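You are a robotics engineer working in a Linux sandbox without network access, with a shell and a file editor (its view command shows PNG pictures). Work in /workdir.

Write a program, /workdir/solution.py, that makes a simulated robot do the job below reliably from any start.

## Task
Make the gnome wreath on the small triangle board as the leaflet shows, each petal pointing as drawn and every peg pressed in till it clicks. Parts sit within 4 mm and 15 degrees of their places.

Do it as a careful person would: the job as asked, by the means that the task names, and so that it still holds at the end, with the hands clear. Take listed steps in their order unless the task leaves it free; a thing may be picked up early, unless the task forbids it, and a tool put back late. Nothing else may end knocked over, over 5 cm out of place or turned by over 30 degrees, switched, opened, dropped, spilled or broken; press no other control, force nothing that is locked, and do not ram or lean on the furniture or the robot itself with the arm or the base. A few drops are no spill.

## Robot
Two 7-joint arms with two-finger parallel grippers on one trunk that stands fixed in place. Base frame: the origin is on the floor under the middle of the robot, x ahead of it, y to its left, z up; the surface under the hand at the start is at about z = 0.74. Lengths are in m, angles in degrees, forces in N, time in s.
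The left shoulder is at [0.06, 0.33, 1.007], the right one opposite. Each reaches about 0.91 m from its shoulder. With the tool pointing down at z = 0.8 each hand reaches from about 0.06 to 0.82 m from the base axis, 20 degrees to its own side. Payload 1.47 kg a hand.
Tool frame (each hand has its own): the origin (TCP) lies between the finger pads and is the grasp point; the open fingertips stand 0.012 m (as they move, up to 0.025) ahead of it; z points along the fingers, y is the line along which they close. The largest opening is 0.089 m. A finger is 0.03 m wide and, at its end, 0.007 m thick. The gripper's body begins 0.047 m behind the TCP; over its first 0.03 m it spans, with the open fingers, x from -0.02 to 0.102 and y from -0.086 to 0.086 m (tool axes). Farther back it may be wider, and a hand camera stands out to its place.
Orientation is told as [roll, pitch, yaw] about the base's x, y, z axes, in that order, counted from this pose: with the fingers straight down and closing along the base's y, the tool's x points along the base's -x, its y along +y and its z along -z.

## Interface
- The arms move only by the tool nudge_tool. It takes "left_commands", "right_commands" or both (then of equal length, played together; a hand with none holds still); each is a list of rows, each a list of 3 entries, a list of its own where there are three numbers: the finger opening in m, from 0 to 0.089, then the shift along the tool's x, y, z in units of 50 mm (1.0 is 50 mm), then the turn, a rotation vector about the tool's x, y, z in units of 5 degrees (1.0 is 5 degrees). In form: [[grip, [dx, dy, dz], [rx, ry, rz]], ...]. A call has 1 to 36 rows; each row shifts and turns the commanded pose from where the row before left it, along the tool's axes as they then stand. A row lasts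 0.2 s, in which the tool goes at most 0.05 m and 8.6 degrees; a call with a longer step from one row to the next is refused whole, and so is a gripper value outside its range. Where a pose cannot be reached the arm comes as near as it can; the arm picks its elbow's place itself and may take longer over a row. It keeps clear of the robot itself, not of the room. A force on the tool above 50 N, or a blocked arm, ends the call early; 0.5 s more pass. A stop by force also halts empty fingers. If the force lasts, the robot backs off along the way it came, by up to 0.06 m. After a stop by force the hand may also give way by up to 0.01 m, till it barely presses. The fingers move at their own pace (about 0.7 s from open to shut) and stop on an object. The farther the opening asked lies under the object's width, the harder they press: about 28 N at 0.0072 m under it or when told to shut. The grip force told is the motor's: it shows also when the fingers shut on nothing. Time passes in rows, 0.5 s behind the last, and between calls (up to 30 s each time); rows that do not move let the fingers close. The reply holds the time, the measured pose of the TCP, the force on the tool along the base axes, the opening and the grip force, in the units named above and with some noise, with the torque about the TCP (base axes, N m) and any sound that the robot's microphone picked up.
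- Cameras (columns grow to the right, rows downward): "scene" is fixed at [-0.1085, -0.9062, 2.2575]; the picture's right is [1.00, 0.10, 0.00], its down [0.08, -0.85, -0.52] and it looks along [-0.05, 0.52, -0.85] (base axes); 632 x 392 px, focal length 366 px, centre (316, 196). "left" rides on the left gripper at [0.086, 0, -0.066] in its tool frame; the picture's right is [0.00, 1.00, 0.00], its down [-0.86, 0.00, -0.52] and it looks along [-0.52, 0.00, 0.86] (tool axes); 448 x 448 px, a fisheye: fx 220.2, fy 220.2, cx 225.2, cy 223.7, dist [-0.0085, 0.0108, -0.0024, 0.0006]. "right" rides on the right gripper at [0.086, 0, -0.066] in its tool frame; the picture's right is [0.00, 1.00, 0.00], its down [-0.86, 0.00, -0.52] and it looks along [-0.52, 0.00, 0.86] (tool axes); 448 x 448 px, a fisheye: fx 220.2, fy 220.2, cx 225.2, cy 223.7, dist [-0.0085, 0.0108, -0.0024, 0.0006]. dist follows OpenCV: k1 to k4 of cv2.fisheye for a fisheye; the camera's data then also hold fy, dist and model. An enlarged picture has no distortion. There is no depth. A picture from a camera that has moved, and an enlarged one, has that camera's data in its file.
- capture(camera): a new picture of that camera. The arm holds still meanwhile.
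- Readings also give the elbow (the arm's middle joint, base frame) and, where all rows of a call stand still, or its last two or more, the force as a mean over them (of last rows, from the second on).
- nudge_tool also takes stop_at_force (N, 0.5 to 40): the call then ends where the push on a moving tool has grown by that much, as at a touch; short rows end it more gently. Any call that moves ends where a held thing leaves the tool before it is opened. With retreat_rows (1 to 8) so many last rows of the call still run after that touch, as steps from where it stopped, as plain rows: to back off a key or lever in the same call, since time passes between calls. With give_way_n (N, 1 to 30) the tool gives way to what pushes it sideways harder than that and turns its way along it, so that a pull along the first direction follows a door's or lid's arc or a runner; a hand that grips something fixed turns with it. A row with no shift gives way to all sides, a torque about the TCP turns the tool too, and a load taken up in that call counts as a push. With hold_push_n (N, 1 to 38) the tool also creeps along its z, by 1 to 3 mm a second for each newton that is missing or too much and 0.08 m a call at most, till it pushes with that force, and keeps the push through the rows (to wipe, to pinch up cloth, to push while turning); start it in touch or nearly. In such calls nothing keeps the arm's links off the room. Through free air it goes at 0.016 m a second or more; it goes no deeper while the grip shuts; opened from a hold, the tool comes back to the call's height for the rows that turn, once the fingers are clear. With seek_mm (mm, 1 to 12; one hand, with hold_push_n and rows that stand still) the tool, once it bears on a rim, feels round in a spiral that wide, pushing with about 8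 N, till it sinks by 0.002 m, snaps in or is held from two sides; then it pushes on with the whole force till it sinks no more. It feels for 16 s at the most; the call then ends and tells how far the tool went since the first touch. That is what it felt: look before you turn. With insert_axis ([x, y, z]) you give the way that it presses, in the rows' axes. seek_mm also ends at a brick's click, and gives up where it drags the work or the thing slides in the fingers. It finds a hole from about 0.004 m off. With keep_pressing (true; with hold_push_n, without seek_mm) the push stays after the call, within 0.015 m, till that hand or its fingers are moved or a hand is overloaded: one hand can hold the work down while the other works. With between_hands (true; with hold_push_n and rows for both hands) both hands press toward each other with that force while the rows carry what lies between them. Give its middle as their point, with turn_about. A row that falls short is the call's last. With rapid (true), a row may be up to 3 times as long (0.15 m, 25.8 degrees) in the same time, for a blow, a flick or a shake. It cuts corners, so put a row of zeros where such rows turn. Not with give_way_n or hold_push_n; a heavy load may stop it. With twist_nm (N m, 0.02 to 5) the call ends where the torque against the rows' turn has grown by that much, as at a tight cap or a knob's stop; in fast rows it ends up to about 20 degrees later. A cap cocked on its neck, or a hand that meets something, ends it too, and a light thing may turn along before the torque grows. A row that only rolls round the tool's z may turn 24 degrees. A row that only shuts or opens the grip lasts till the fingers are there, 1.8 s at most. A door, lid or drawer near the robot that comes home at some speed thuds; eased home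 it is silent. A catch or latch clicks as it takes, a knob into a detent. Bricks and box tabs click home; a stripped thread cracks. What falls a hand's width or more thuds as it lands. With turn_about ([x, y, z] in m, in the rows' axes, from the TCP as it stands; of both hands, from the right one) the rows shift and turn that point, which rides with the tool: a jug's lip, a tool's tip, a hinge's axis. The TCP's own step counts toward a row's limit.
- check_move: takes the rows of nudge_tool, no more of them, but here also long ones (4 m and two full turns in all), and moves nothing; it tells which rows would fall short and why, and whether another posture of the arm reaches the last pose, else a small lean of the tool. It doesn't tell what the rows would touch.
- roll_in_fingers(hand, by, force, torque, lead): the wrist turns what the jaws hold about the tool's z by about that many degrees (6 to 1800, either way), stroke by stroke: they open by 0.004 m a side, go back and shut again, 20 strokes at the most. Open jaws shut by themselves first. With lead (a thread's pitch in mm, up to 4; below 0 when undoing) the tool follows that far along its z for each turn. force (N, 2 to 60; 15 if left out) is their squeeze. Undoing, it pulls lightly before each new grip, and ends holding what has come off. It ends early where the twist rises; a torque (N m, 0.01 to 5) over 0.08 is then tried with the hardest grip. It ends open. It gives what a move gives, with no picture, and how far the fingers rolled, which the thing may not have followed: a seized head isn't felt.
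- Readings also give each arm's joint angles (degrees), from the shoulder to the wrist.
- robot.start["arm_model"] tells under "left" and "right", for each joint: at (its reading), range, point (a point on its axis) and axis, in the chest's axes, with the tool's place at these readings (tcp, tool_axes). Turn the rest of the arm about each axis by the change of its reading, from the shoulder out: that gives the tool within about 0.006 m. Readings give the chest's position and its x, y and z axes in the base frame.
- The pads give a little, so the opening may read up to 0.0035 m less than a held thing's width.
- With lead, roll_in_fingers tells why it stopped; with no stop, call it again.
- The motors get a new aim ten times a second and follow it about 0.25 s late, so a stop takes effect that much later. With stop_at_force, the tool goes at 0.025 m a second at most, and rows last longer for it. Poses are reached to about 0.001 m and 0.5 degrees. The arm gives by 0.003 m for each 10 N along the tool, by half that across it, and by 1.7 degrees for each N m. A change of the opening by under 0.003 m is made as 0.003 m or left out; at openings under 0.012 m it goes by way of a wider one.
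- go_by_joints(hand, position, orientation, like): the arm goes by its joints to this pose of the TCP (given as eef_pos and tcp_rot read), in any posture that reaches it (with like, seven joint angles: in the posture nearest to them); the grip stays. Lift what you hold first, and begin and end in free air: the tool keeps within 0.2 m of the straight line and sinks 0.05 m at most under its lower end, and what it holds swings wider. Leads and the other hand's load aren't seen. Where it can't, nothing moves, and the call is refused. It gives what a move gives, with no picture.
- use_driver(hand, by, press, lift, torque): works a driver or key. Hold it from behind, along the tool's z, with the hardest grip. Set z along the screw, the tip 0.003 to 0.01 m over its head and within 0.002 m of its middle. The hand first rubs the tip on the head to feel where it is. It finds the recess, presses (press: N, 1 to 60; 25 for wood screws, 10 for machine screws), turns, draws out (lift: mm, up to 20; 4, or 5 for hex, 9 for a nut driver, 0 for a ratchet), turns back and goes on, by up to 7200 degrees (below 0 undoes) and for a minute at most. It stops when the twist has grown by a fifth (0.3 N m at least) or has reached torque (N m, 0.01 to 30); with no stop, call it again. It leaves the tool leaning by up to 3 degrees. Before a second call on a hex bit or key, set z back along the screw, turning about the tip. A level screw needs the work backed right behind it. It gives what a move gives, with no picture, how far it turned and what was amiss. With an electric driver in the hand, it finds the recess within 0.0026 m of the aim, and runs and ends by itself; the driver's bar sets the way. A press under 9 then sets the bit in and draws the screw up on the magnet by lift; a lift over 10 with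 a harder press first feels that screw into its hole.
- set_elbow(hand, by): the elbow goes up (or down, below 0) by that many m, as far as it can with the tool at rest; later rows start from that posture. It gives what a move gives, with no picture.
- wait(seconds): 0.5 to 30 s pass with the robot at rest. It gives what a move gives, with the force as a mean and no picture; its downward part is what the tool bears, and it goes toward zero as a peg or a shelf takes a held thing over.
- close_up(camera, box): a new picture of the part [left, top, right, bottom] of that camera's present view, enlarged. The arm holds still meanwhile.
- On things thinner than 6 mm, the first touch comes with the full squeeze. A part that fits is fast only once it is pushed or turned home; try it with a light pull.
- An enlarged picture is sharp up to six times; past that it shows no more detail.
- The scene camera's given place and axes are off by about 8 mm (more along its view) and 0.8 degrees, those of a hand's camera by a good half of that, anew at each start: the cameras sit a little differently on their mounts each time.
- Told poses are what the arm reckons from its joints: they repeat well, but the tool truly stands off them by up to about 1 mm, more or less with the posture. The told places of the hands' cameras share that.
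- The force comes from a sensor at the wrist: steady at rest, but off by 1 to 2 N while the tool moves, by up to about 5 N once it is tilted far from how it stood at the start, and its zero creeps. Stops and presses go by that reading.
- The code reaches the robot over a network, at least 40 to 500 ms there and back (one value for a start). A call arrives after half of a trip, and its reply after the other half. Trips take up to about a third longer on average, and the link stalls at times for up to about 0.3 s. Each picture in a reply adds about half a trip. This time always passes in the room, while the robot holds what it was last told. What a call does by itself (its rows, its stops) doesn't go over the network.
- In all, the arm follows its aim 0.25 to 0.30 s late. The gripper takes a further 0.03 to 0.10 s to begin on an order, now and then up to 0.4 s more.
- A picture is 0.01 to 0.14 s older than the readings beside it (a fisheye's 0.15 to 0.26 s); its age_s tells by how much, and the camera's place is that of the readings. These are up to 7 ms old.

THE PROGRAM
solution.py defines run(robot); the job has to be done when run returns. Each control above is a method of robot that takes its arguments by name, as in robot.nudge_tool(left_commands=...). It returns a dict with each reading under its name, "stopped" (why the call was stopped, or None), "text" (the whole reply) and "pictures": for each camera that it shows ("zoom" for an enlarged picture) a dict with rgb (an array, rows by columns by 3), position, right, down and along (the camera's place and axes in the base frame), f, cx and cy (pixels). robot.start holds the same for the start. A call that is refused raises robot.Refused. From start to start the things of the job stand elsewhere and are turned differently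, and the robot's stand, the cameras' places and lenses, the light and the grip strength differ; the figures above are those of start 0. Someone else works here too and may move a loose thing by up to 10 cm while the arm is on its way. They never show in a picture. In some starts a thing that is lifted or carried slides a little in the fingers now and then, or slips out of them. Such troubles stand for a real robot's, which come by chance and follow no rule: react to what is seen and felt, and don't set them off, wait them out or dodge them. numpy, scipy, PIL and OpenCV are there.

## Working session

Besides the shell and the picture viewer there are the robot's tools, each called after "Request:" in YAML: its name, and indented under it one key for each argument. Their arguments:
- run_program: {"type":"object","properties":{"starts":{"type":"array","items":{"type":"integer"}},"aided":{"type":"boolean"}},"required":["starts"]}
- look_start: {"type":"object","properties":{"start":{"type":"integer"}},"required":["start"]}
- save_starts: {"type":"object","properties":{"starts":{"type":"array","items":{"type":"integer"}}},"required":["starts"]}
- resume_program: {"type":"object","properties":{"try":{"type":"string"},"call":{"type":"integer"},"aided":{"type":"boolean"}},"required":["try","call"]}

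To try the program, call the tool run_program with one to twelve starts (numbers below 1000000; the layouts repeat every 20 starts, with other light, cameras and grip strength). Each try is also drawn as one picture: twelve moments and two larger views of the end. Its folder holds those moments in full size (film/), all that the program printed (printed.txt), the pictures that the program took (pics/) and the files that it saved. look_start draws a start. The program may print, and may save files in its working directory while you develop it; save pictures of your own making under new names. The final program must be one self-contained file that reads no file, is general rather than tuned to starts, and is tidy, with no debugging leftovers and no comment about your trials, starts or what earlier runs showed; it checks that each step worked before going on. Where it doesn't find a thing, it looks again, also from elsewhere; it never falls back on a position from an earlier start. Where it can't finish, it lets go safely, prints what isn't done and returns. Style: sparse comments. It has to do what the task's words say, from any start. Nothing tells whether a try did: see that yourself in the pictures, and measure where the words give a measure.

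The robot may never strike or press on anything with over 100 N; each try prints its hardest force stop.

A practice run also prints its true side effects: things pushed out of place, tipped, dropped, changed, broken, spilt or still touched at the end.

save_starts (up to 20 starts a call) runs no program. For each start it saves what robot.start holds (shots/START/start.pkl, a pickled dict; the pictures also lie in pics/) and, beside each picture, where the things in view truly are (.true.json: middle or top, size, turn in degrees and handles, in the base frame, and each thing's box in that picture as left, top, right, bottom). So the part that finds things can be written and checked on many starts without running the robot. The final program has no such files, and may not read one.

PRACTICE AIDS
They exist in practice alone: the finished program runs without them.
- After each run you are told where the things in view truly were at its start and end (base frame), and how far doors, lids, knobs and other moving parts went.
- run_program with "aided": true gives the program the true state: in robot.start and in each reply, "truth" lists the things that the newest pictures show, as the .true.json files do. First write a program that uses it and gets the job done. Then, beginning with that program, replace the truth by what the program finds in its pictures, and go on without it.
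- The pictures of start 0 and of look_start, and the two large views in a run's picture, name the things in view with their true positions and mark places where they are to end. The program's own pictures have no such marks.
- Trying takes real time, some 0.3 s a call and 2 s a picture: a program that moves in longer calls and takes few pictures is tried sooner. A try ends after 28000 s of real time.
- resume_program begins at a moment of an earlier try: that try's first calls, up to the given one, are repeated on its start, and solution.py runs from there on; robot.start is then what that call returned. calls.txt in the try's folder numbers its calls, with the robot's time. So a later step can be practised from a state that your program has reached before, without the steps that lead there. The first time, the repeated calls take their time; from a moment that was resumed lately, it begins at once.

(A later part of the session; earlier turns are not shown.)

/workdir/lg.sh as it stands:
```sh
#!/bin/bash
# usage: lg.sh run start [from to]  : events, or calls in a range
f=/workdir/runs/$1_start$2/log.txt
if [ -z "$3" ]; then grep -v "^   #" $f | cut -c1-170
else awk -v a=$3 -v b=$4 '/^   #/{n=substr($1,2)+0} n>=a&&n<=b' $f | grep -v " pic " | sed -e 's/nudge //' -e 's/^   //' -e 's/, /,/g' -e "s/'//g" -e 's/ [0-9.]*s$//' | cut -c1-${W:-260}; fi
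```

```bash
cd /workdir && ./lg.sh 016 4 | grep -v "LAST\|PICK white\|FILL white" | tail -52; grep -h "hold_push" runs/016_start[014]/log.txt | sed -e 's/.*insert_axis[^}]*}//' -e 's/q \[[^]]*\]//' -e "s/'the [a-z]* tool went since the first touch'/went/" | cut -c1-190
```

```text
BOARD 0.66 [-0.9, -0.2, -0.0] mm [0, 0, 0] deg
INSPECT 0.60 w13.2 [0.7, 1.3, -4.0] mm [3, 0, 1] deg
PRESS right tilt 2 goal [ 0.2951 -0.1208  0.7893]
BOARD 0.80 [0.5, -1.0, -0.0] mm [0, 0, 0] deg
INSPECT 0.56 w12.8 [0.1, 1.6, -2.3] mm [2, -1, 2] deg
PRESS right tilt 1 goal [ 0.4057 -0.096   0.7911]
BOARD 0.82 [-1.3, -0.4, -0.0] mm [0, 0, 0] deg
INSPECT 0.54 w12.8 [-0.7, 1.3, -4.2] mm [2, 0, 1] deg
PRESS right tilt 2 goal [ 0.3605 -0.0945  0.7892]
BOARD 0.81 [-1.1, -0.4, -0.0] mm [0, 0, -1] deg
INSPECT 0.59 w14.1 [1.3, 1.3, -0.9] mm [2, -2, 1] deg
PRESS right tilt 2 goal [ 0.447  -0.0868  0.7925]
BOARD 0.64 [-0.6, -0.1, -0.0] mm [0, 0, 0] deg
INSPECT 0.54 w12.8 [0.3, 0.0, -3.2] mm [2, -1, -1] deg
PRESS right tilt 1 goal [ 0.316  -0.0821  0.7903]
BOARD 0.80 [0.4, -1.3, -0.0] mm [0, 0, -1] deg
!! the right hand met something on its way in; trying again
INSPECT 0.53 w12.8 [-0.3, 0.5, -0.1] mm [0, 0, 0] deg
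PRESS right tilt 1 goal [ 0.3151 -0.0823  0.7902]
BOARD 0.79 [0.3, -0.6, -0.0] mm [0, 0, 0] deg
!! the right hand met something on its way in; trying again
INSPECT 0.58 w12.8 [0.7, 0.1, 0.7] mm [1, 0, 2] deg
PRESS right tilt 2 goal [ 0.3148 -0.0836  0.7909]
BOARD 0.80 [-0.9, 0.4, -0.0] mm [0, 0, 0] deg
=== FILL brim [0.0, 0.0, 0.0]
PICK brim racked [0.445 0.268 0.775] left p0 w31/47 at[0, 0, 11] z[0.0, 0.0, -1.0] tilt 0 skew 0
!! the fingers didn't close on the brim as meant; trying again
EXAMINE brim [0.443 0.266 0.786] True [-2.8, -0.3, 34.5] mm [-179, 0, 0] deg
PICK brim loose [0.443 0.266 0.786] left p1 w31/47 at[0, 0, 24] z[0.0, 0.0, 1.0] tilt 0 skew 0
!! the fingers didn't close on the brim as meant; trying again
EXAMINE brim [0.443 0.265 0.786] True [-1.1, -0.9, 0.1] mm [1, 0, 0] deg
PICK brim loose [0.443 0.265 0.786] left p1 w31/47 at[0, 0, 24] z[0.0, 0.0, 1.0] tilt 17 skew 16
!! the fingers didn't close on the brim as meant; trying again
EXAMINE brim [0.443 0.266 0.786] True [0.3, 0.3, -0.0] mm [-1, 0, 0] deg
PICK brim loose [0.443 0.266 0.786] left p1 w31/47 at[0, 0, 24] z[0.0, 0.0, 1.0] tilt 0 skew 0
!! the fingers didn't close on the brim as meant; trying again
EXAMINE brim [0.443 0.264 0.786] True [-0.6, -1.3, -0.1] mm [0, 0, 0] deg
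PICK brim loose [0.443 0.264 0.786] left p1 w31/47 at[-3, 0, 24] z[-0.4, 0.0, 0.9] tilt 25 skew 0
!! the fingers didn't close on the brim as meant; trying again
EXAMINE brim [0.442 0.263 0.786] True [-3.3, -0.8, -0.4] mm [0, 0, 0] deg
PICK brim loose [0.442 0.263 0.786] left p1 w31/47 at[3, 0, 24] z[0.4, -0.0, 0.9] tilt 29 skew 16
INSPECT 0.34 w19.5 [-0.4, 1.5, -1.4] mm [8, 1, -4] deg
HANDOVER from left p0 w31/47 at[35, 0, 11] z[0.0, 0.0, -1.0] tilts 78 78
!! the fingers didn't close on the brim as meant; trying again
INSPECT 0.35 w19.5 [0.1, -1.0, -0.3] mm [-1, 0, 1] deg
HANDOVER from left p1 w35/51 at[65, 7, 18] z[0.0, 1.0, 0.0] tilts 48 48
INSPECT 0.30 w20.8 [1.1, -0.7, 3.2] mm [-6, 0, -1] deg
HANDOVER from right p0 w31/47 at[0, 0, 11] z[0.0, 0.0, -1.0] tilts 52 52
INSPECT 0.35 w19.5 [0.7, 5.9, -1.4] mm [-13, -1, -1] deg
PRESS left tilt 13 goal [ 0.3833 -0.01    0.7964]
BOARD 0.64 [-5.3, -1.5, -0.0] mm [0, 0, 0] deg
!! the brim didn't click in; trying again
 [0.4895, -0.1357, 0.7924] [-0.1, 21.2, 89.4] F [-1.6, -0.1, 0.9] w 0.0167  e 0.9709 {went: [-0.0008, 0.0006, -0.0013], 'heard': 'snap', 'stopped in row 3 (left hand)': 'it sank and bears ag
 [0.5321, -0.1302, 0.7913] [1.3, -2.4, -88.6] F [1.0, -0.6, 0.5] w 0.0167  e 1.2452 {went: [0.0001, 0.0002, -0.0006], 'heard': 'snap', 'stopped in row 3 (right hand)': 'it sank and bears aga
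 [0.446, -0.1307, 0.79] [0.0, -0.7, -90.5] F [-0.4, -1.1, 0.3] w 0.0167  e 1.271 {went: [-0.0011, 0.0003, -0.0009], 'heard': 'snap', 'stopped in row 3 (right hand)': 'it sank and bears again
 [0.5778, -0.1169, 0.7909] [-0.1, -2.2, -90.6] F [-0.3, -1.1, 0.9] w 0.0167  e 1.2231 {went: [-0.0016, -0.001, -0.0094], 'heard': 'snap', 'stopped in row 3 (right hand)': 'it sank and bears 
 [0.4009, -0.1169, 0.7907] [0.0, -2.6, -89.3] F [-0.7, -1.5, 0.7] w 0.0167  e 1.2839 {went: [-0.0006, 0.0003, -0.0006], 'heard': 'snap', 'stopped in row 3 (right hand)': 'it sank and bears a
 [0.5104, -0.0913, 0.7912] [0.7, -1.4, -89.8] F [-0.8, -0.9, 0.8] w 0.0177  e 1.253 {went: [-0.0004, 0.0002, -0.001], 'heard': 'snap', 'stopped in row 3 (right hand)': 'it sank and bears aga
 [0.4666, -0.0909, 0.7904] [-0.2, -1.0, -90.7] F [-0.9, -1.3, 1.1] w 0.0167  e 1.2679 {went: [-0.0007, 0.0005, -0.0009], 'heard': 'snap', 'stopped in row 3 (right hand)': 'it sank and bears 
 [0.5547, -0.077, 0.7909] [-0.3, -2.3, -90.6] F [-0.5, -0.8, 0.6] w 0.0167  e 1.227 {went: [-0.0015, 0.0004, -0.0093], 'heard': 'snap', 'stopped in row 3 (right hand)': 'it sank and bears ag
 [0.4219, -0.0785, 0.7911] [1.3, -1.2, -88.7] F [1.1, -0.9, -0.4] w 0.0173  e 1.2791 {went: [-0.0001, 0.0006, -0.0018], 'heard': 'snap', 'stopped in row 3 (right hand)': 'it sank and bears a
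 [0.4905, -0.1459, 0.7917] [-0.7, -1.7, -93.1] F [-1.6, -0.3, 0.7] w 0.0175  e 1.2719 {went: [-0.0009, 0.0001, -0.0015], 'heard': 'snap', 'stopped in row 3 (right hand)': 'it sank and bears 
 [0.5353, -0.1323, 0.7916] [-0.1, -1.9, -90.0] F [-1.0, -1.0, 1.5] w 0.0168  e 1.2549 {went: [-0.0007, -0.0002, -0.009], 'heard': 'snap', 'stopped in row 3 (right hand)': 'it sank and bears 
 [0.4518, -0.1375, 0.7938] [-6.0, 6.2, -99.7] F [-1.5, -1.2, 2.1] w 0.0175  e 1.283 {went: [-0.0016, 0.0022, -0.0042], 'heard': 'snap', 'stopped in row 3 (right hand)': 'it sank and bears ag
 [0.5774, -0.1192, 0.7907] [-0.5, -2.6, -90.9] F [-0.8, 0.2, 0.8] w 0.0168  e 1.2321 {went: [-0.008, -0.0004, -0.0114], 'heard': 'snap', 'stopped in row 3 (right hand)': 'it sank and bears a
 [0.4029, -0.1208, 0.7907] [0.0, -0.9, -90.2] F [-1.0, -0.9, 1.1] w 0.0168  e 1.2921 {went: [-0.001, -0.0001, -0.0005], 'heard': 'snap', 'stopped in row 3 (right hand)': 'it sank and bears a
 [0.5121, -0.0943, 0.7915] [0.4, -0.7, -90.9] F [-1.0, -0.1, 1.5] w 0.0173  e 1.2561 {went: [-0.0014, -0.0007, -0.0086], 'heard': 'snap', 'stopped in row 3 (right hand)': 'it sank and bears 
 [0.4688, -0.0938, 0.7908] [0.3, -0.3, -89.7] F [-0.7, -1.2, 0.6] w 0.0168  e 1.272 {went: [-0.0001, 0.0, -0.0083], 'heard': 'snap', 'stopped in row 3 (right hand)': 'it sank and bears again
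 [0.5552, -0.0803, 0.7914] [-0.1, -1.6, -90.2] F [-0.6, 0.2, 1.0] w 0.0168  e 1.2339 {went: [-0.0057, -0.0012, -0.0113], 'heard': 'snap', 'stopped in row 3 (right hand)': 'it sank and bears 
 [0.4229, -0.0834, 0.7934] [0.7, 0.8, -90.8] F [-1.4, -0.7, 1.7] w 0.0175  e 1.283 {went: [-0.0009, 0.0006, -0.0018], 'heard': 'snap', 'stopped in row 3 (right hand)': 'it sank and bears aga
 [0.3853, -0.1466, 0.7899] [3.0, -1.9, -85.4] F [-0.4, -0.7, 2.2] w 0.0176  e 1.2991 {went: [0.0006, 0.0036, -0.0132], 'heard': 'snap', 'stopped in row 3 (right hand)': 'it sank and bears ag
 [0.4302, -0.1334, 0.7922] [0.6, -2.2, -90.0] F [-0.4, -1.3, 0.7] w 0.0172  e 1.286 {went: [-0.0002, 0.0005, -0.0006], 'heard': 'snap', 'stopped in row 3 (right hand)': 'it sank and bears ag
 [0.3402, -0.1337, 0.7918] [2.7, -0.5, -89.2] F [-0.3, -1.1, 1.2] w 0.0172  e 1.2989 {went: [0.0003, -0.0001, -0.002], 'heard': 'snap', 'stopped in row 3 (right hand)': 'it sank and bears ag
 [0.473, -0.1219, 0.793] [1.1, -1.2, -90.7] F [0.5, -0.9, 0.9] w 0.0172  e 1.261 {went: [0.0005, -0.0001, -0.0006], 'heard': 'snap', 'stopped in row 3 (right hand)': 'it sank and bears again
 [0.2969, -0.121, 0.7907] [1.2, -1.5, -89.6] F [-0.2, -0.8, 1.3] w 0.0172  e 1.141 {went: [0.0001, 0.0002, -0.0017], 'heard': 'snap', 'stopped in row 3 (right hand)': 'it sank and bears agai
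 [0.404, -0.0957, 0.7928] [0.5, -0.9, -88.8] F [-0.9, -0.8, 1.2] w 0.0168  e 1.2241 {went: [0.0018, -0.0002, -0.0114], 'heard': 'snap', 'stopped in row 3 (right hand)': 'it sank and bears ag
 [0.3602, -0.0948, 0.7913] [1.0, -0.5, -91.1] F [1.2, -0.1, 1.0] w 0.0168  e 1.1119 {went: [0.0004, -0.0003, -0.0004], 'heard': 'snap', 'stopped in row 3 (right hand)': 'it sank and bears ag
 [0.4479, -0.0864, 0.7943] [0.5, 0.6, -90.4] F [-0.1, -0.1, 0.3] w 0.0176  e 1.236 {went: [0.0, 0.0001, -0.0006], 'heard': 'snap', 'stopped in row 3 (right hand)': 'it sank and bears again, 
 [0.3131, -0.0815, 0.7919] [0.7, -1.4, -90.6] F [-1.3, -1.3, 2.1] w 0.0168  e 1.3 {went: [0.0003, 0.0007, -0.0006], 'heard': 'snap', 'stopped in row 3 (right hand)': 'it sank and bears again
 [0.3819, -0.0047, 0.796] [-13.3, 0.2, 177.0] F [-4.7, 0.3, 8.9] w 0.0319  e 1.1879 {went: [0.001, 0.0066, -0.002]}   52.2s
 [0.3814, -0.0052, 0.7958] [-13.2, 0.7, 177.0] F [3.0, 0.1, 7.8] w 0.0319  e 1.1869 {went: [-0.0005, -0.0005, -0.0002]}   44.7s
```

```bash
cd /workdir && ls && wc -l src/*
```

```text
__pycache__
ba0.py
ba1.py
ba2.py
base.py
build.sh
cal0.pkl
cal_all.py
cals.pkl
cals2.pkl
clouds.pkl
data.py
data2.py
data3.py
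data4.py
ed.py
fit4.py
fitdims.py
fitkit.py
fitparts.py
hold1.py
hold2.py
kit0.py
lg.sh
log.txt
mk.sh
mont.py
mos.py
pics
pl1.py
pl2.py
rect.py
runs
se1.py
se2.py
se3.py
shots
show_kit.py
solution.py
src
st0.py
st1.py
st2.py
st3.py
start0
stitch.py
t1.py
t2.py
tints.py
tmp
  100 src/a_core.py
  115 src/b_shapes.py
  222 src/c_arm.py
  108 src/d_camera.py
   31 src/dev_collect.py
   47 src/dev_collect2.py
   16 src/dev_collect3.py
   41 src/dev_ho.py
   62 src/dev_job.py
   32 src/dev_log.py
    3 src/dev_tab.py
   79 src/e_track.py
  110 src/f_models.py
  139 src/g_scan.py
   71 src/h_setup.py
  160 src/i_scene.py
   80 src/j_grasps.py
  153 src/k_plan.py
  269 src/l_job.py
 1838 total
```

```bash
cd /workdir && cat src/a_core* src/b_shapes* src/c_arm*
```

```text
"""Builds the gnome wreath: finds the kit and its parts with the hand cameras, plans grasps and
hand-overs against a model of the table, and presses each peg in until it clicks."""
from collections import namedtuple
from functools import cached_property, lru_cache

import cv2
import numpy as np
from scipy import ndimage
from scipy.optimize import least_squares
from scipy.sparse import coo_matrix
from scipy.sparse.csgraph import connected_components
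from scipy.spatial import ConvexHull, cKDTree
from scipy.spatial.transform import Rotation

MM = 0.001
DEG = np.pi / 180
X, Y, Z = np.eye(3)


# ---------------------------------------------------------------- geometry

def unit(v):
    return v / (np.linalg.norm(v, axis=-1, keepdims=True) + 1e-12)


def rot(v):
    return cv2.Rodrigues(np.asarray(v, float))[0]


def rotvec(R):
    return cv2.Rodrigues(np.ascontiguousarray(R[:3, :3]))[0].ravel()


def pose(R=None, p=(0, 0, 0)):
    T = np.eye(4)
    T[:3, 3] = p
    if R is not None:
        T[:3, :3] = R
    return T


def shift(p):
    return pose(None, p)


def twist(v):
    """Pose from a shift and a rotation vector."""
    return pose(rot(v[3:6]), v[:3])


def inv(T):
    return pose(T[:3, :3].T, -T[:3, :3].T @ T[:3, 3])


def apply(T, points):
    return np.asarray(points) @ T[:3, :3].T + T[:3, 3]


def between(a, b):
    """The smallest rotation vector that turns direction a into b."""
    axis = np.cross(a, b)
    if np.linalg.norm(axis) < 1e-9:
        axis = np.cross(a, X if abs(a[0]) < 0.9 else Y)
    return unit(axis) * np.arccos(np.clip(a @ b, -1, 1))


def angle(a, b):
    return np.arccos(np.clip(unit(a) @ unit(b), -1, 1))


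def wrap(a):
    return (a + np.pi) % (2 * np.pi) - np.pi


def heading(yaw):
    return np.array([np.cos(yaw), np.sin(yaw), 0.0])


TOOL_DOWN = np.diag([-1.0, 1.0, -1.0])


def tool_rotation(yaw, lean=(0, 0, 0)):
    return rot(lean) @ rot(Z * yaw) @ TOOL_DOWN


def yaw_and_lean(R):
    lean = between(-Z, R[:3, 2])
    flat = rot(-lean) @ R[:3, :3] @ TOOL_DOWN
    return np.arctan2(flat[1, 0], flat[0, 0]), lean


def from_rpy(rpy):
    r, p, y = np.radians(rpy)
    return rot(Z * y) @ rot(Y * p) @ rot(X * r) @ TOOL_DOWN


def to_rpy(R):
    M = R[:3, :3] @ TOOL_DOWN
    return np.degrees([np.arctan2(M[2, 1], M[2, 2]), -np.arcsin(np.clip(M[2, 0], -1, 1)),
                       np.arctan2(M[1, 0], M[0, 0])]).tolist()


# ---------------------------------------------------------------- shapes

def across(axis):
    u = unit(np.cross(axis, X if abs(axis[0]) < 0.9 else Y))
    return u, np.cross(axis, u)


def directions(count):
    """Unit vectors spread evenly over the sphere."""
    z = 1 - (2 * np.arange(count) + 1) / count
    turn = np.arange(count) * np.pi * (3 - np.sqrt(5))
    return np.c_[np.sqrt(1 - z * z) * np.cos(turn), np.sqrt(1 - z * z) * np.sin(turn), z]


def thin_out(points, spacing):
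    return points[np.unique(np.round(points / spacing), axis=0, return_index=True)[1]]


def box(xs, ys, zs):
    return np.array([(x, y, z) for x in xs for y in ys for z in zs], float)


def lathe(*rings, sides=16, at=(0, 0)):
    """Corners of a body of revolution about z, from (height, radius) pairs."""
    turn = np.arange(sides) * 2 * np.pi / sides
    return np.vstack([np.c_[at[0] + r * np.cos(turn), at[1] + r * np.sin(turn), np.full(sides, z)] for z, r in rings])


# How each colour stands out from the wood and the table, in the tones of View.tones.
WHITE, RED, BLUE, PEACH = (0.45, -1.0, -1.7), (0.0, 1.5, -0.5), (0.0, -1.2, -1.0), (0.0, 2.0, -2.0)


class Solid:
    """A union of convex pieces, each given by its corners in millimetres."""

    def __init__(self, *pieces, contrasts=None):
        self.contrasts = np.array(contrasts or [WHITE] * len(pieces))
        self.hulls = [ConvexHull(piece * MM) for piece in pieces]
        self.pieces = [hull.points[hull.vertices] for hull in self.hulls]
        self.corners = np.vstack(self.pieces)
        self.middle = (self.corners.min(0) + self.corners.max(0)) / 2
        self.radius = np.linalg.norm(self.corners - self.middle, axis=1).max()
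        planes = [np.unique(hull.equations.round(7), axis=0) for hull in self.hulls]
        ends = np.cumsum([len(p) for p in planes])
        self.spans = [slice(end - len(p), end) for p, end in zip(planes, ends)]
        self.normals, self.offsets = np.split(np.vstack(planes).astype(np.float32), [3], axis=1)

    def most(self, values):
        """The greatest of each piece's values, given one row of them for each plane."""
        return np.array([values[span].max(0) for span in self.spans])

    def distance(self, points):
        """How far the points lie outside, at least; below zero inside."""
        return self.most(self.normals @ np.float32(points.T) + self.offsets).min(0)

    def entry(self, eye, points):
        """Where the rays from the eye enter, as a share of the way to the points."""
        closing = self.normals @ np.float32((points - eye).T)
        share = -(self.normals @ np.float32(eye[:, None]) + self.offsets) / np.where(closing == 0, 1e-12, closing)
        enters = self.most(np.where(closing < 0, share, 0))
        leaves = -self.most(np.where(closing < 0, -np.inf, -share))
        return np.where((enters < leaves) & (enters > 0), enters, np.inf).min(0)

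    def outline(self, eye, spacing):
        """Points of the silhouette seen from the eye, their outward normals and their contrasts."""
        axis = unit(self.middle - eye)
        plane = np.array(across(axis)).T
        points, normals = [], []
        for corners in self.pieces:
            flat = (corners - eye) @ plane / ((corners - eye) @ axis)[:, None]
            order = cv2.convexHull(flat.astype(np.float32), returnPoints=False)[:, 0]
            sides = np.roll(corners[order], -1, 0) - corners[order]
            lengths = np.linalg.norm(np.cross(sides, axis), axis=1)
            marks = np.arange(min(spacing, lengths.sum()) / 2, lengths.sum(), spacing)
            k = np.searchsorted(np.cumsum(lengths), marks)
            points.append(corners[order][k] + sides[k] * (1 - (np.cumsum(lengths)[k] - marks) / lengths[k])[:, None])
            normals.append(unit(np.cross(sides[k], points[-1] - eye)))
        contrasts = np.repeat(self.contrasts, [len(p) for p in points], axis=0)
        points, normals = np.vstack(points), np.vstack(normals)
        free = np.isinf(self.entry(eye, points + 0.6 * MM * normals))
        return points[free], normals[free], contrasts[free]

    @cached_property
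    def skin(self):
        """Points all over the surface."""
        corners = np.vstack([hull.points[hull.simplices] for hull in self.hulls])
        areas = np.linalg.norm(np.cross(corners[:, 1] - corners[:, 0], corners[:, 2] - corners[:, 0]), axis=1) / 2
        chance = np.random.default_rng(0)
        picks = chance.choice(len(areas), int(areas.sum() / (1.5 * MM) ** 2), p=areas / areas.sum())
        points = np.einsum('ij,ijk->ik', chance.dirichlet([0.7] * 3, len(picks)), corners[picks])
        points = thin_out(np.vstack([self.corners, points]), 3 * MM)
        return points[self.distance(points) > -0.5 * MM]


def fingertip(width):
    """How far the fingertips stand ahead of the TCP at this opening."""
    return np.sqrt(0.055 ** 2 - (width / 2 - 0.0078) ** 2) - 0.030


@lru_cache(maxsize=None)
def gripper_at(millimetres):
    w, tip = millimetres / 2, fingertip(millimetres * MM) / MM
    finger = [box((-16, 16), (w, w + 7.5), (tip - 40, tip)),
              box((-9, 9), (w, w + 14.5), (tip - 40, tip - 9)),
              np.vstack([box((-16, 16), (w + 4, w + 20), (tip - 53, tip - 39)),
                         box((-16, 16), (4, 58 + 0.63 * w), (-62, -42))])]
    return Solid(*finger, *[piece * [1, -1, 1] for piece in finger],
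                 box((-21, 21), (-46, 46), (-130, -47)), box((0, 112), (-32, 32), (-110, -58)),
                 box((-59, -20), (-20, 20), (-126, -84)), box((-45, 45), (-48, 48), (-300, -105)))


def gripper(width):
    return gripper_at(int(round(width / MM)))


# ---------------------------------------------------------------- arms

FULL_OPEN = 0.089
REST_JOINTS = [-35, -22, 0, 124, 0, 78, -125]


def roll_between(start, goal):
    return wrap(yaw_and_lean(goal)[0] - yaw_and_lean(start)[0])


def straight_way(start, goal, roll, count):
    (yaw, lean), last_lean = yaw_and_lean(start), yaw_and_lean(goal)[1]
    return [pose(tool_rotation(yaw + s * roll, lean + s * (last_lean - lean)), (1 - s) * start[:3, 3] + s * goal[:3, 3])
            for s in np.arange(1, count + 1) / count]


class Setback(Exception):
    """A step that didn't work as meant."""


class Kinematics:
    def __init__(self, model, chest):
        self.zero = np.radians(model['at'])
        self.limits = np.radians(model['range'])
        self.points = apply(chest, model['point'])
        self.axes = unit(np.array(model['axis']) @ chest[:3, :3].T)
        self.tool = chest @ pose(rot(rotvec(np.array(model['tool_axes']).T)), model['tcp'])
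        self.shoulder = self.points[0]

    def forward(self, q):
        R, t = np.eye(3), np.zeros(3)
        points, axes = np.empty((7, 3)), np.empty((7, 3))
        for k in range(7):
            points[k], axes[k] = R @ self.points[k] + t, R @ self.axes[k]
            R = R @ rot(self.axes[k] * (q[k] - self.zero[k]))
            t = points[k] - R @ self.points[k]
        return pose(R, t) @ self.tool, points, axes

    def solve(self, goal, q):
        """Joint angles near q that reach the goal, or None. The wrist's roll is left unlimited."""
        low, high = np.r_[self.limits[:6, 0] + 0.06, -np.inf], np.r_[self.limits[:6, 1] - 0.06, np.inf]
        for _ in range(25):
            T, points, axes = self.forward(q)
            error = np.r_[goal[:3, 3] - T[:3, 3], 0.3 * rotvec(goal[:3, :3] @ T[:3, :3].T)]
            if np.linalg.norm(error) < MM:
                return q
            J = np.r_[np.cross(axes, T[:3, 3] - points).T, 0.3 * axes.T]
            for _ in range(2):
                step = J.T @ np.linalg.solve(J @ J.T + 2e-4 * np.eye(6), error)
                J = J * ~((q <= low) & (step < 0) | (q >= high) & (step > 0))
            q = np.clip(q + step * min(1.0, 0.5 / np.abs(step).max()), low, high)
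        return None


class Arm:
    def __init__(self, hands, side):
        self.hands, self.side = hands, side
        self.sign = 1 if side == 'left' else -1
        start = hands.robot.start
        chest = pose(np.array(start['chest axes']).T, start['chest position'])
        self.kin = Kinematics(start['arm_model'][side], chest)
        self.mount, self.cast = CAMERA_MOUNT, np.zeros(3)
        self.opening = FULL_OPEN
        self.read(start)
        self.aim = self.T
        self.part = self.grasp = None
        self.rest = pose(tool_rotation(self.sign * 90 * DEG), [0.36, self.sign * 0.54, 1.05])

    @property
    def other(self):
        return self.hands.left if self.side == 'right' else self.hands.right

    def read(self, reply):
        self.T = pose(from_rpy(reply[self.side + '_tcp_rot']), reply[self.side + '_eef_pos'])
        self.q = np.radians(reply[self.side + '_joint angles'])
        self.width = reply[self.side + '_grip_width']
        self.force = np.array(reply[self.side + '_force'])

    def joints_at(self, goal, start, q):
        """The joint angles after the straight way from start to goal, with no limit to the wrist's roll."""
        for T in straight_way(start, goal, 0, 3):
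            q = self.kin.solve(T, q)
            if q is None:
                return None
        return q + np.eye(7)[6] * self.sign * roll_between(start, goal)

    def strain(self, T):
        """How awkward the pose is for this arm; infinite out of reach."""
        q = self.joints_at(T, self.rest, np.radians(REST_JOINTS))
        if q is None:
            return np.inf
        elbow, wrist, roll = np.degrees([q[3], q[5], abs(wrap(q[6]))])
        return (max(roll - 125, 0) / 30) ** 2 + (max(50 - elbow, elbow - 155, 0) / 15) ** 2 + (max(15 - wrist, wrist - 140, 0) / 25) ** 2

    def path(self, start, goal, step=0.04):
        """Poses on the straight way to the goal, rolling the way that the wrist allows."""
        roll, length = roll_between(start, goal), np.linalg.norm(goal[:3, 3] - start[:3, 3])
        lean = np.linalg.norm(yaw_and_lean(goal)[1] - yaw_and_lean(start)[1])
        if np.hypot(roll, lean) > 10 * DEG or length > 0.15:
            q = self.joints_at(goal, self.aim, self.q)
            wrist = self.q[6] + self.sign * roll if q is None else q[6]
            if abs(wrist) > 185 * DEG:
                roll -= 2 * np.pi * np.sign(wrist) * self.sign
        return straight_way(start, goal, roll, int(np.ceil(max(length / step, np.hypot(roll, lean) / (8 * DEG), 1))))

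    def rows(self, poses):
        rows, last = [], self.aim
        for T in poses:
            step = inv(last) @ T
            rows.append([self.opening, (step[:3, 3] / 0.05).tolist(), (rotvec(step) / (5 * DEG)).tolist()])
            last = T
        return rows

    def play(self, poses, **options):
        """Sends the poses as rows; tells whether they all ran and the last was reached."""
        for k in range(0, len(poses), 36):
            reply = self.hands.call('nudge_tool', **{self.side + '_commands': self.rows(poses[k:k + 36])}, **options)
            self.aim = poses[k:k + 36][-1]
            if reply['stopped'] or 'out of reach' in reply['text'] or 'hold_push_n' in options:
                self.aim = self.T
            if self.part and self.width < MM:
                raise Setback(f'the {self.part.kind} slipped out')
            if reply['stopped'] or self.aim is self.T and not self.is_at(poses[k:k + 36][-1]):
                return False
        return True

    def is_at(self, T, distance=3 * MM, turn=2 * DEG):
        error = inv(self.T) @ T
        return np.linalg.norm(error[:3, 3]) < distance and np.linalg.norm(rotvec(error)) < turn

    def move(self, goal, step=0.04, rest=0, **options):
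        return self.play(self.path(self.aim, goal, step) + [goal] * rest, **options)

    def back_off(self, distance):
        return self.move(self.aim @ shift(-distance * Z), step=0.025)

    def set_opening(self, opening):
        self.opening = float(np.clip(opening, 0, FULL_OPEN))
        return self.play([self.aim] * 3)

    def look(self, target, radius):
        """An enlarged picture of what lies within radius of the target."""
        q = apply(inv(self.T @ self.mount), target)
        lens = self.hands.robot.start['pictures'][self.side]
        centre = np.array([lens['cx'], lens['cy']])
        half = np.clip(lens['f'] * np.arctan(radius / np.linalg.norm(q)), 38, 135)
        offset = unit(q[:2]) * min(lens['f'] * angle(q, Z), 180)
        while np.hypot(*(np.abs(offset) + half)) > 243 or np.abs(offset).max() + half > 218:
            offset, half = 0.99 * offset, max(0.97 * half, 38)
        box = [int(v) for v in np.r_[centre + offset - half, centre + offset + half]]
        reply = self.hands.call('close_up', camera=self.side, box=box)
        hands = [(arm.T, arm.width) for arm in (self, self.other)]
        return View(reply['pictures']['zoom'], self.side, self.T, self.mount, hands, self.cast)

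    def facing(self, target, yaw, distance, slant, lean=(0, 0, 0)):
        """The tool pose that puts the target this far from the camera, slant off the tool's axis."""
        R = tool_rotation(yaw, lean)
        seen = CAMERA_MOUNT[:3, 3] + distance * np.array([-np.sin(slant), 0, np.cos(slant)])
        return pose(R, target - R @ seen)

    def bearing(self, point):
        d = point - self.kin.shoulder
        return np.arctan2(d[1], d[0])

    def upright(self, point, yaw):
        """The upright tool pose nearest to the point within easy reach."""
        out = (point - self.kin.shoulder) * [1, 1, 0]
        return pose(tool_rotation(yaw), point - out + unit(out) * np.clip(np.linalg.norm(out), 0.24, 0.665))

    def fly_over(self, eyes):
        """Pictures straight down from these places, at the yaw that reaches them best."""
        def poses(yaw):
            return [eye - tool_rotation(yaw) @ CAMERA_MOUNT[:3, 3] for eye in eyes]

        def strain(yaw):
            out = np.linalg.norm((poses(yaw) - self.kin.shoulder)[:, :2], axis=1)
            return max(0, out.max() - 0.62) + max(0, 0.28 - out.min()) + 0.01 * abs(wrap(yaw - yaw_and_lean(self.aim)[0]))

        yaw = min(self.sign * np.arange(0, 271, 30) * DEG, key=strain)
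        views = []
        for point in poses(yaw):
            self.move(self.upright(point, yaw), rest=2)
            views.append(self.look((self.T @ self.mount)[:3, 3] - 0.3 * Z, 0.16))
        return views

    def circle(self, target, radius, level, count=5):
        """Pictures from all round the target, taken by rolling the tool above it."""
        yaws = self.sign * np.linspace(10, 290, count) * DEG
        views = []
        for yaw in yaws[::-1] if self.q[6] > 0 else yaws:
            self.move(self.upright(np.r_[target[:2], level], yaw), rest=2)
            views.append(self.look(target, radius))
        return views

    def park(self):
        """Goes out of the way and sets the elbow upright, which drifts from move to move."""
        if not self.is_at(self.rest):
            self.move(self.rest)
        if np.abs(self.q - np.radians(REST_JOINTS)).max() > 30 * DEG:
            self.hands.call('go_by_joints', hand=self.side, position=self.rest[:3, 3].tolist(),
                            orientation=to_rpy(self.rest), like=REST_JOINTS)
            self.aim = self.T


class Hands:
    def __init__(self, robot):
        self.robot = robot
        self.clicks = 0
        self.left, self.right = Arm(self, 'left'), Arm(self, 'right')

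    def __iter__(self):
        return iter((self.left, self.right))

    def call(self, control, **arguments):
        reply = getattr(self.robot, control)(**arguments)
        if 'left_eef_pos' in reply:
            for arm in self:
                arm.read(reply)
        self.clicks += any(sound in str(reply.get('heard')) for sound in ('snap', 'click'))
        return reply
```

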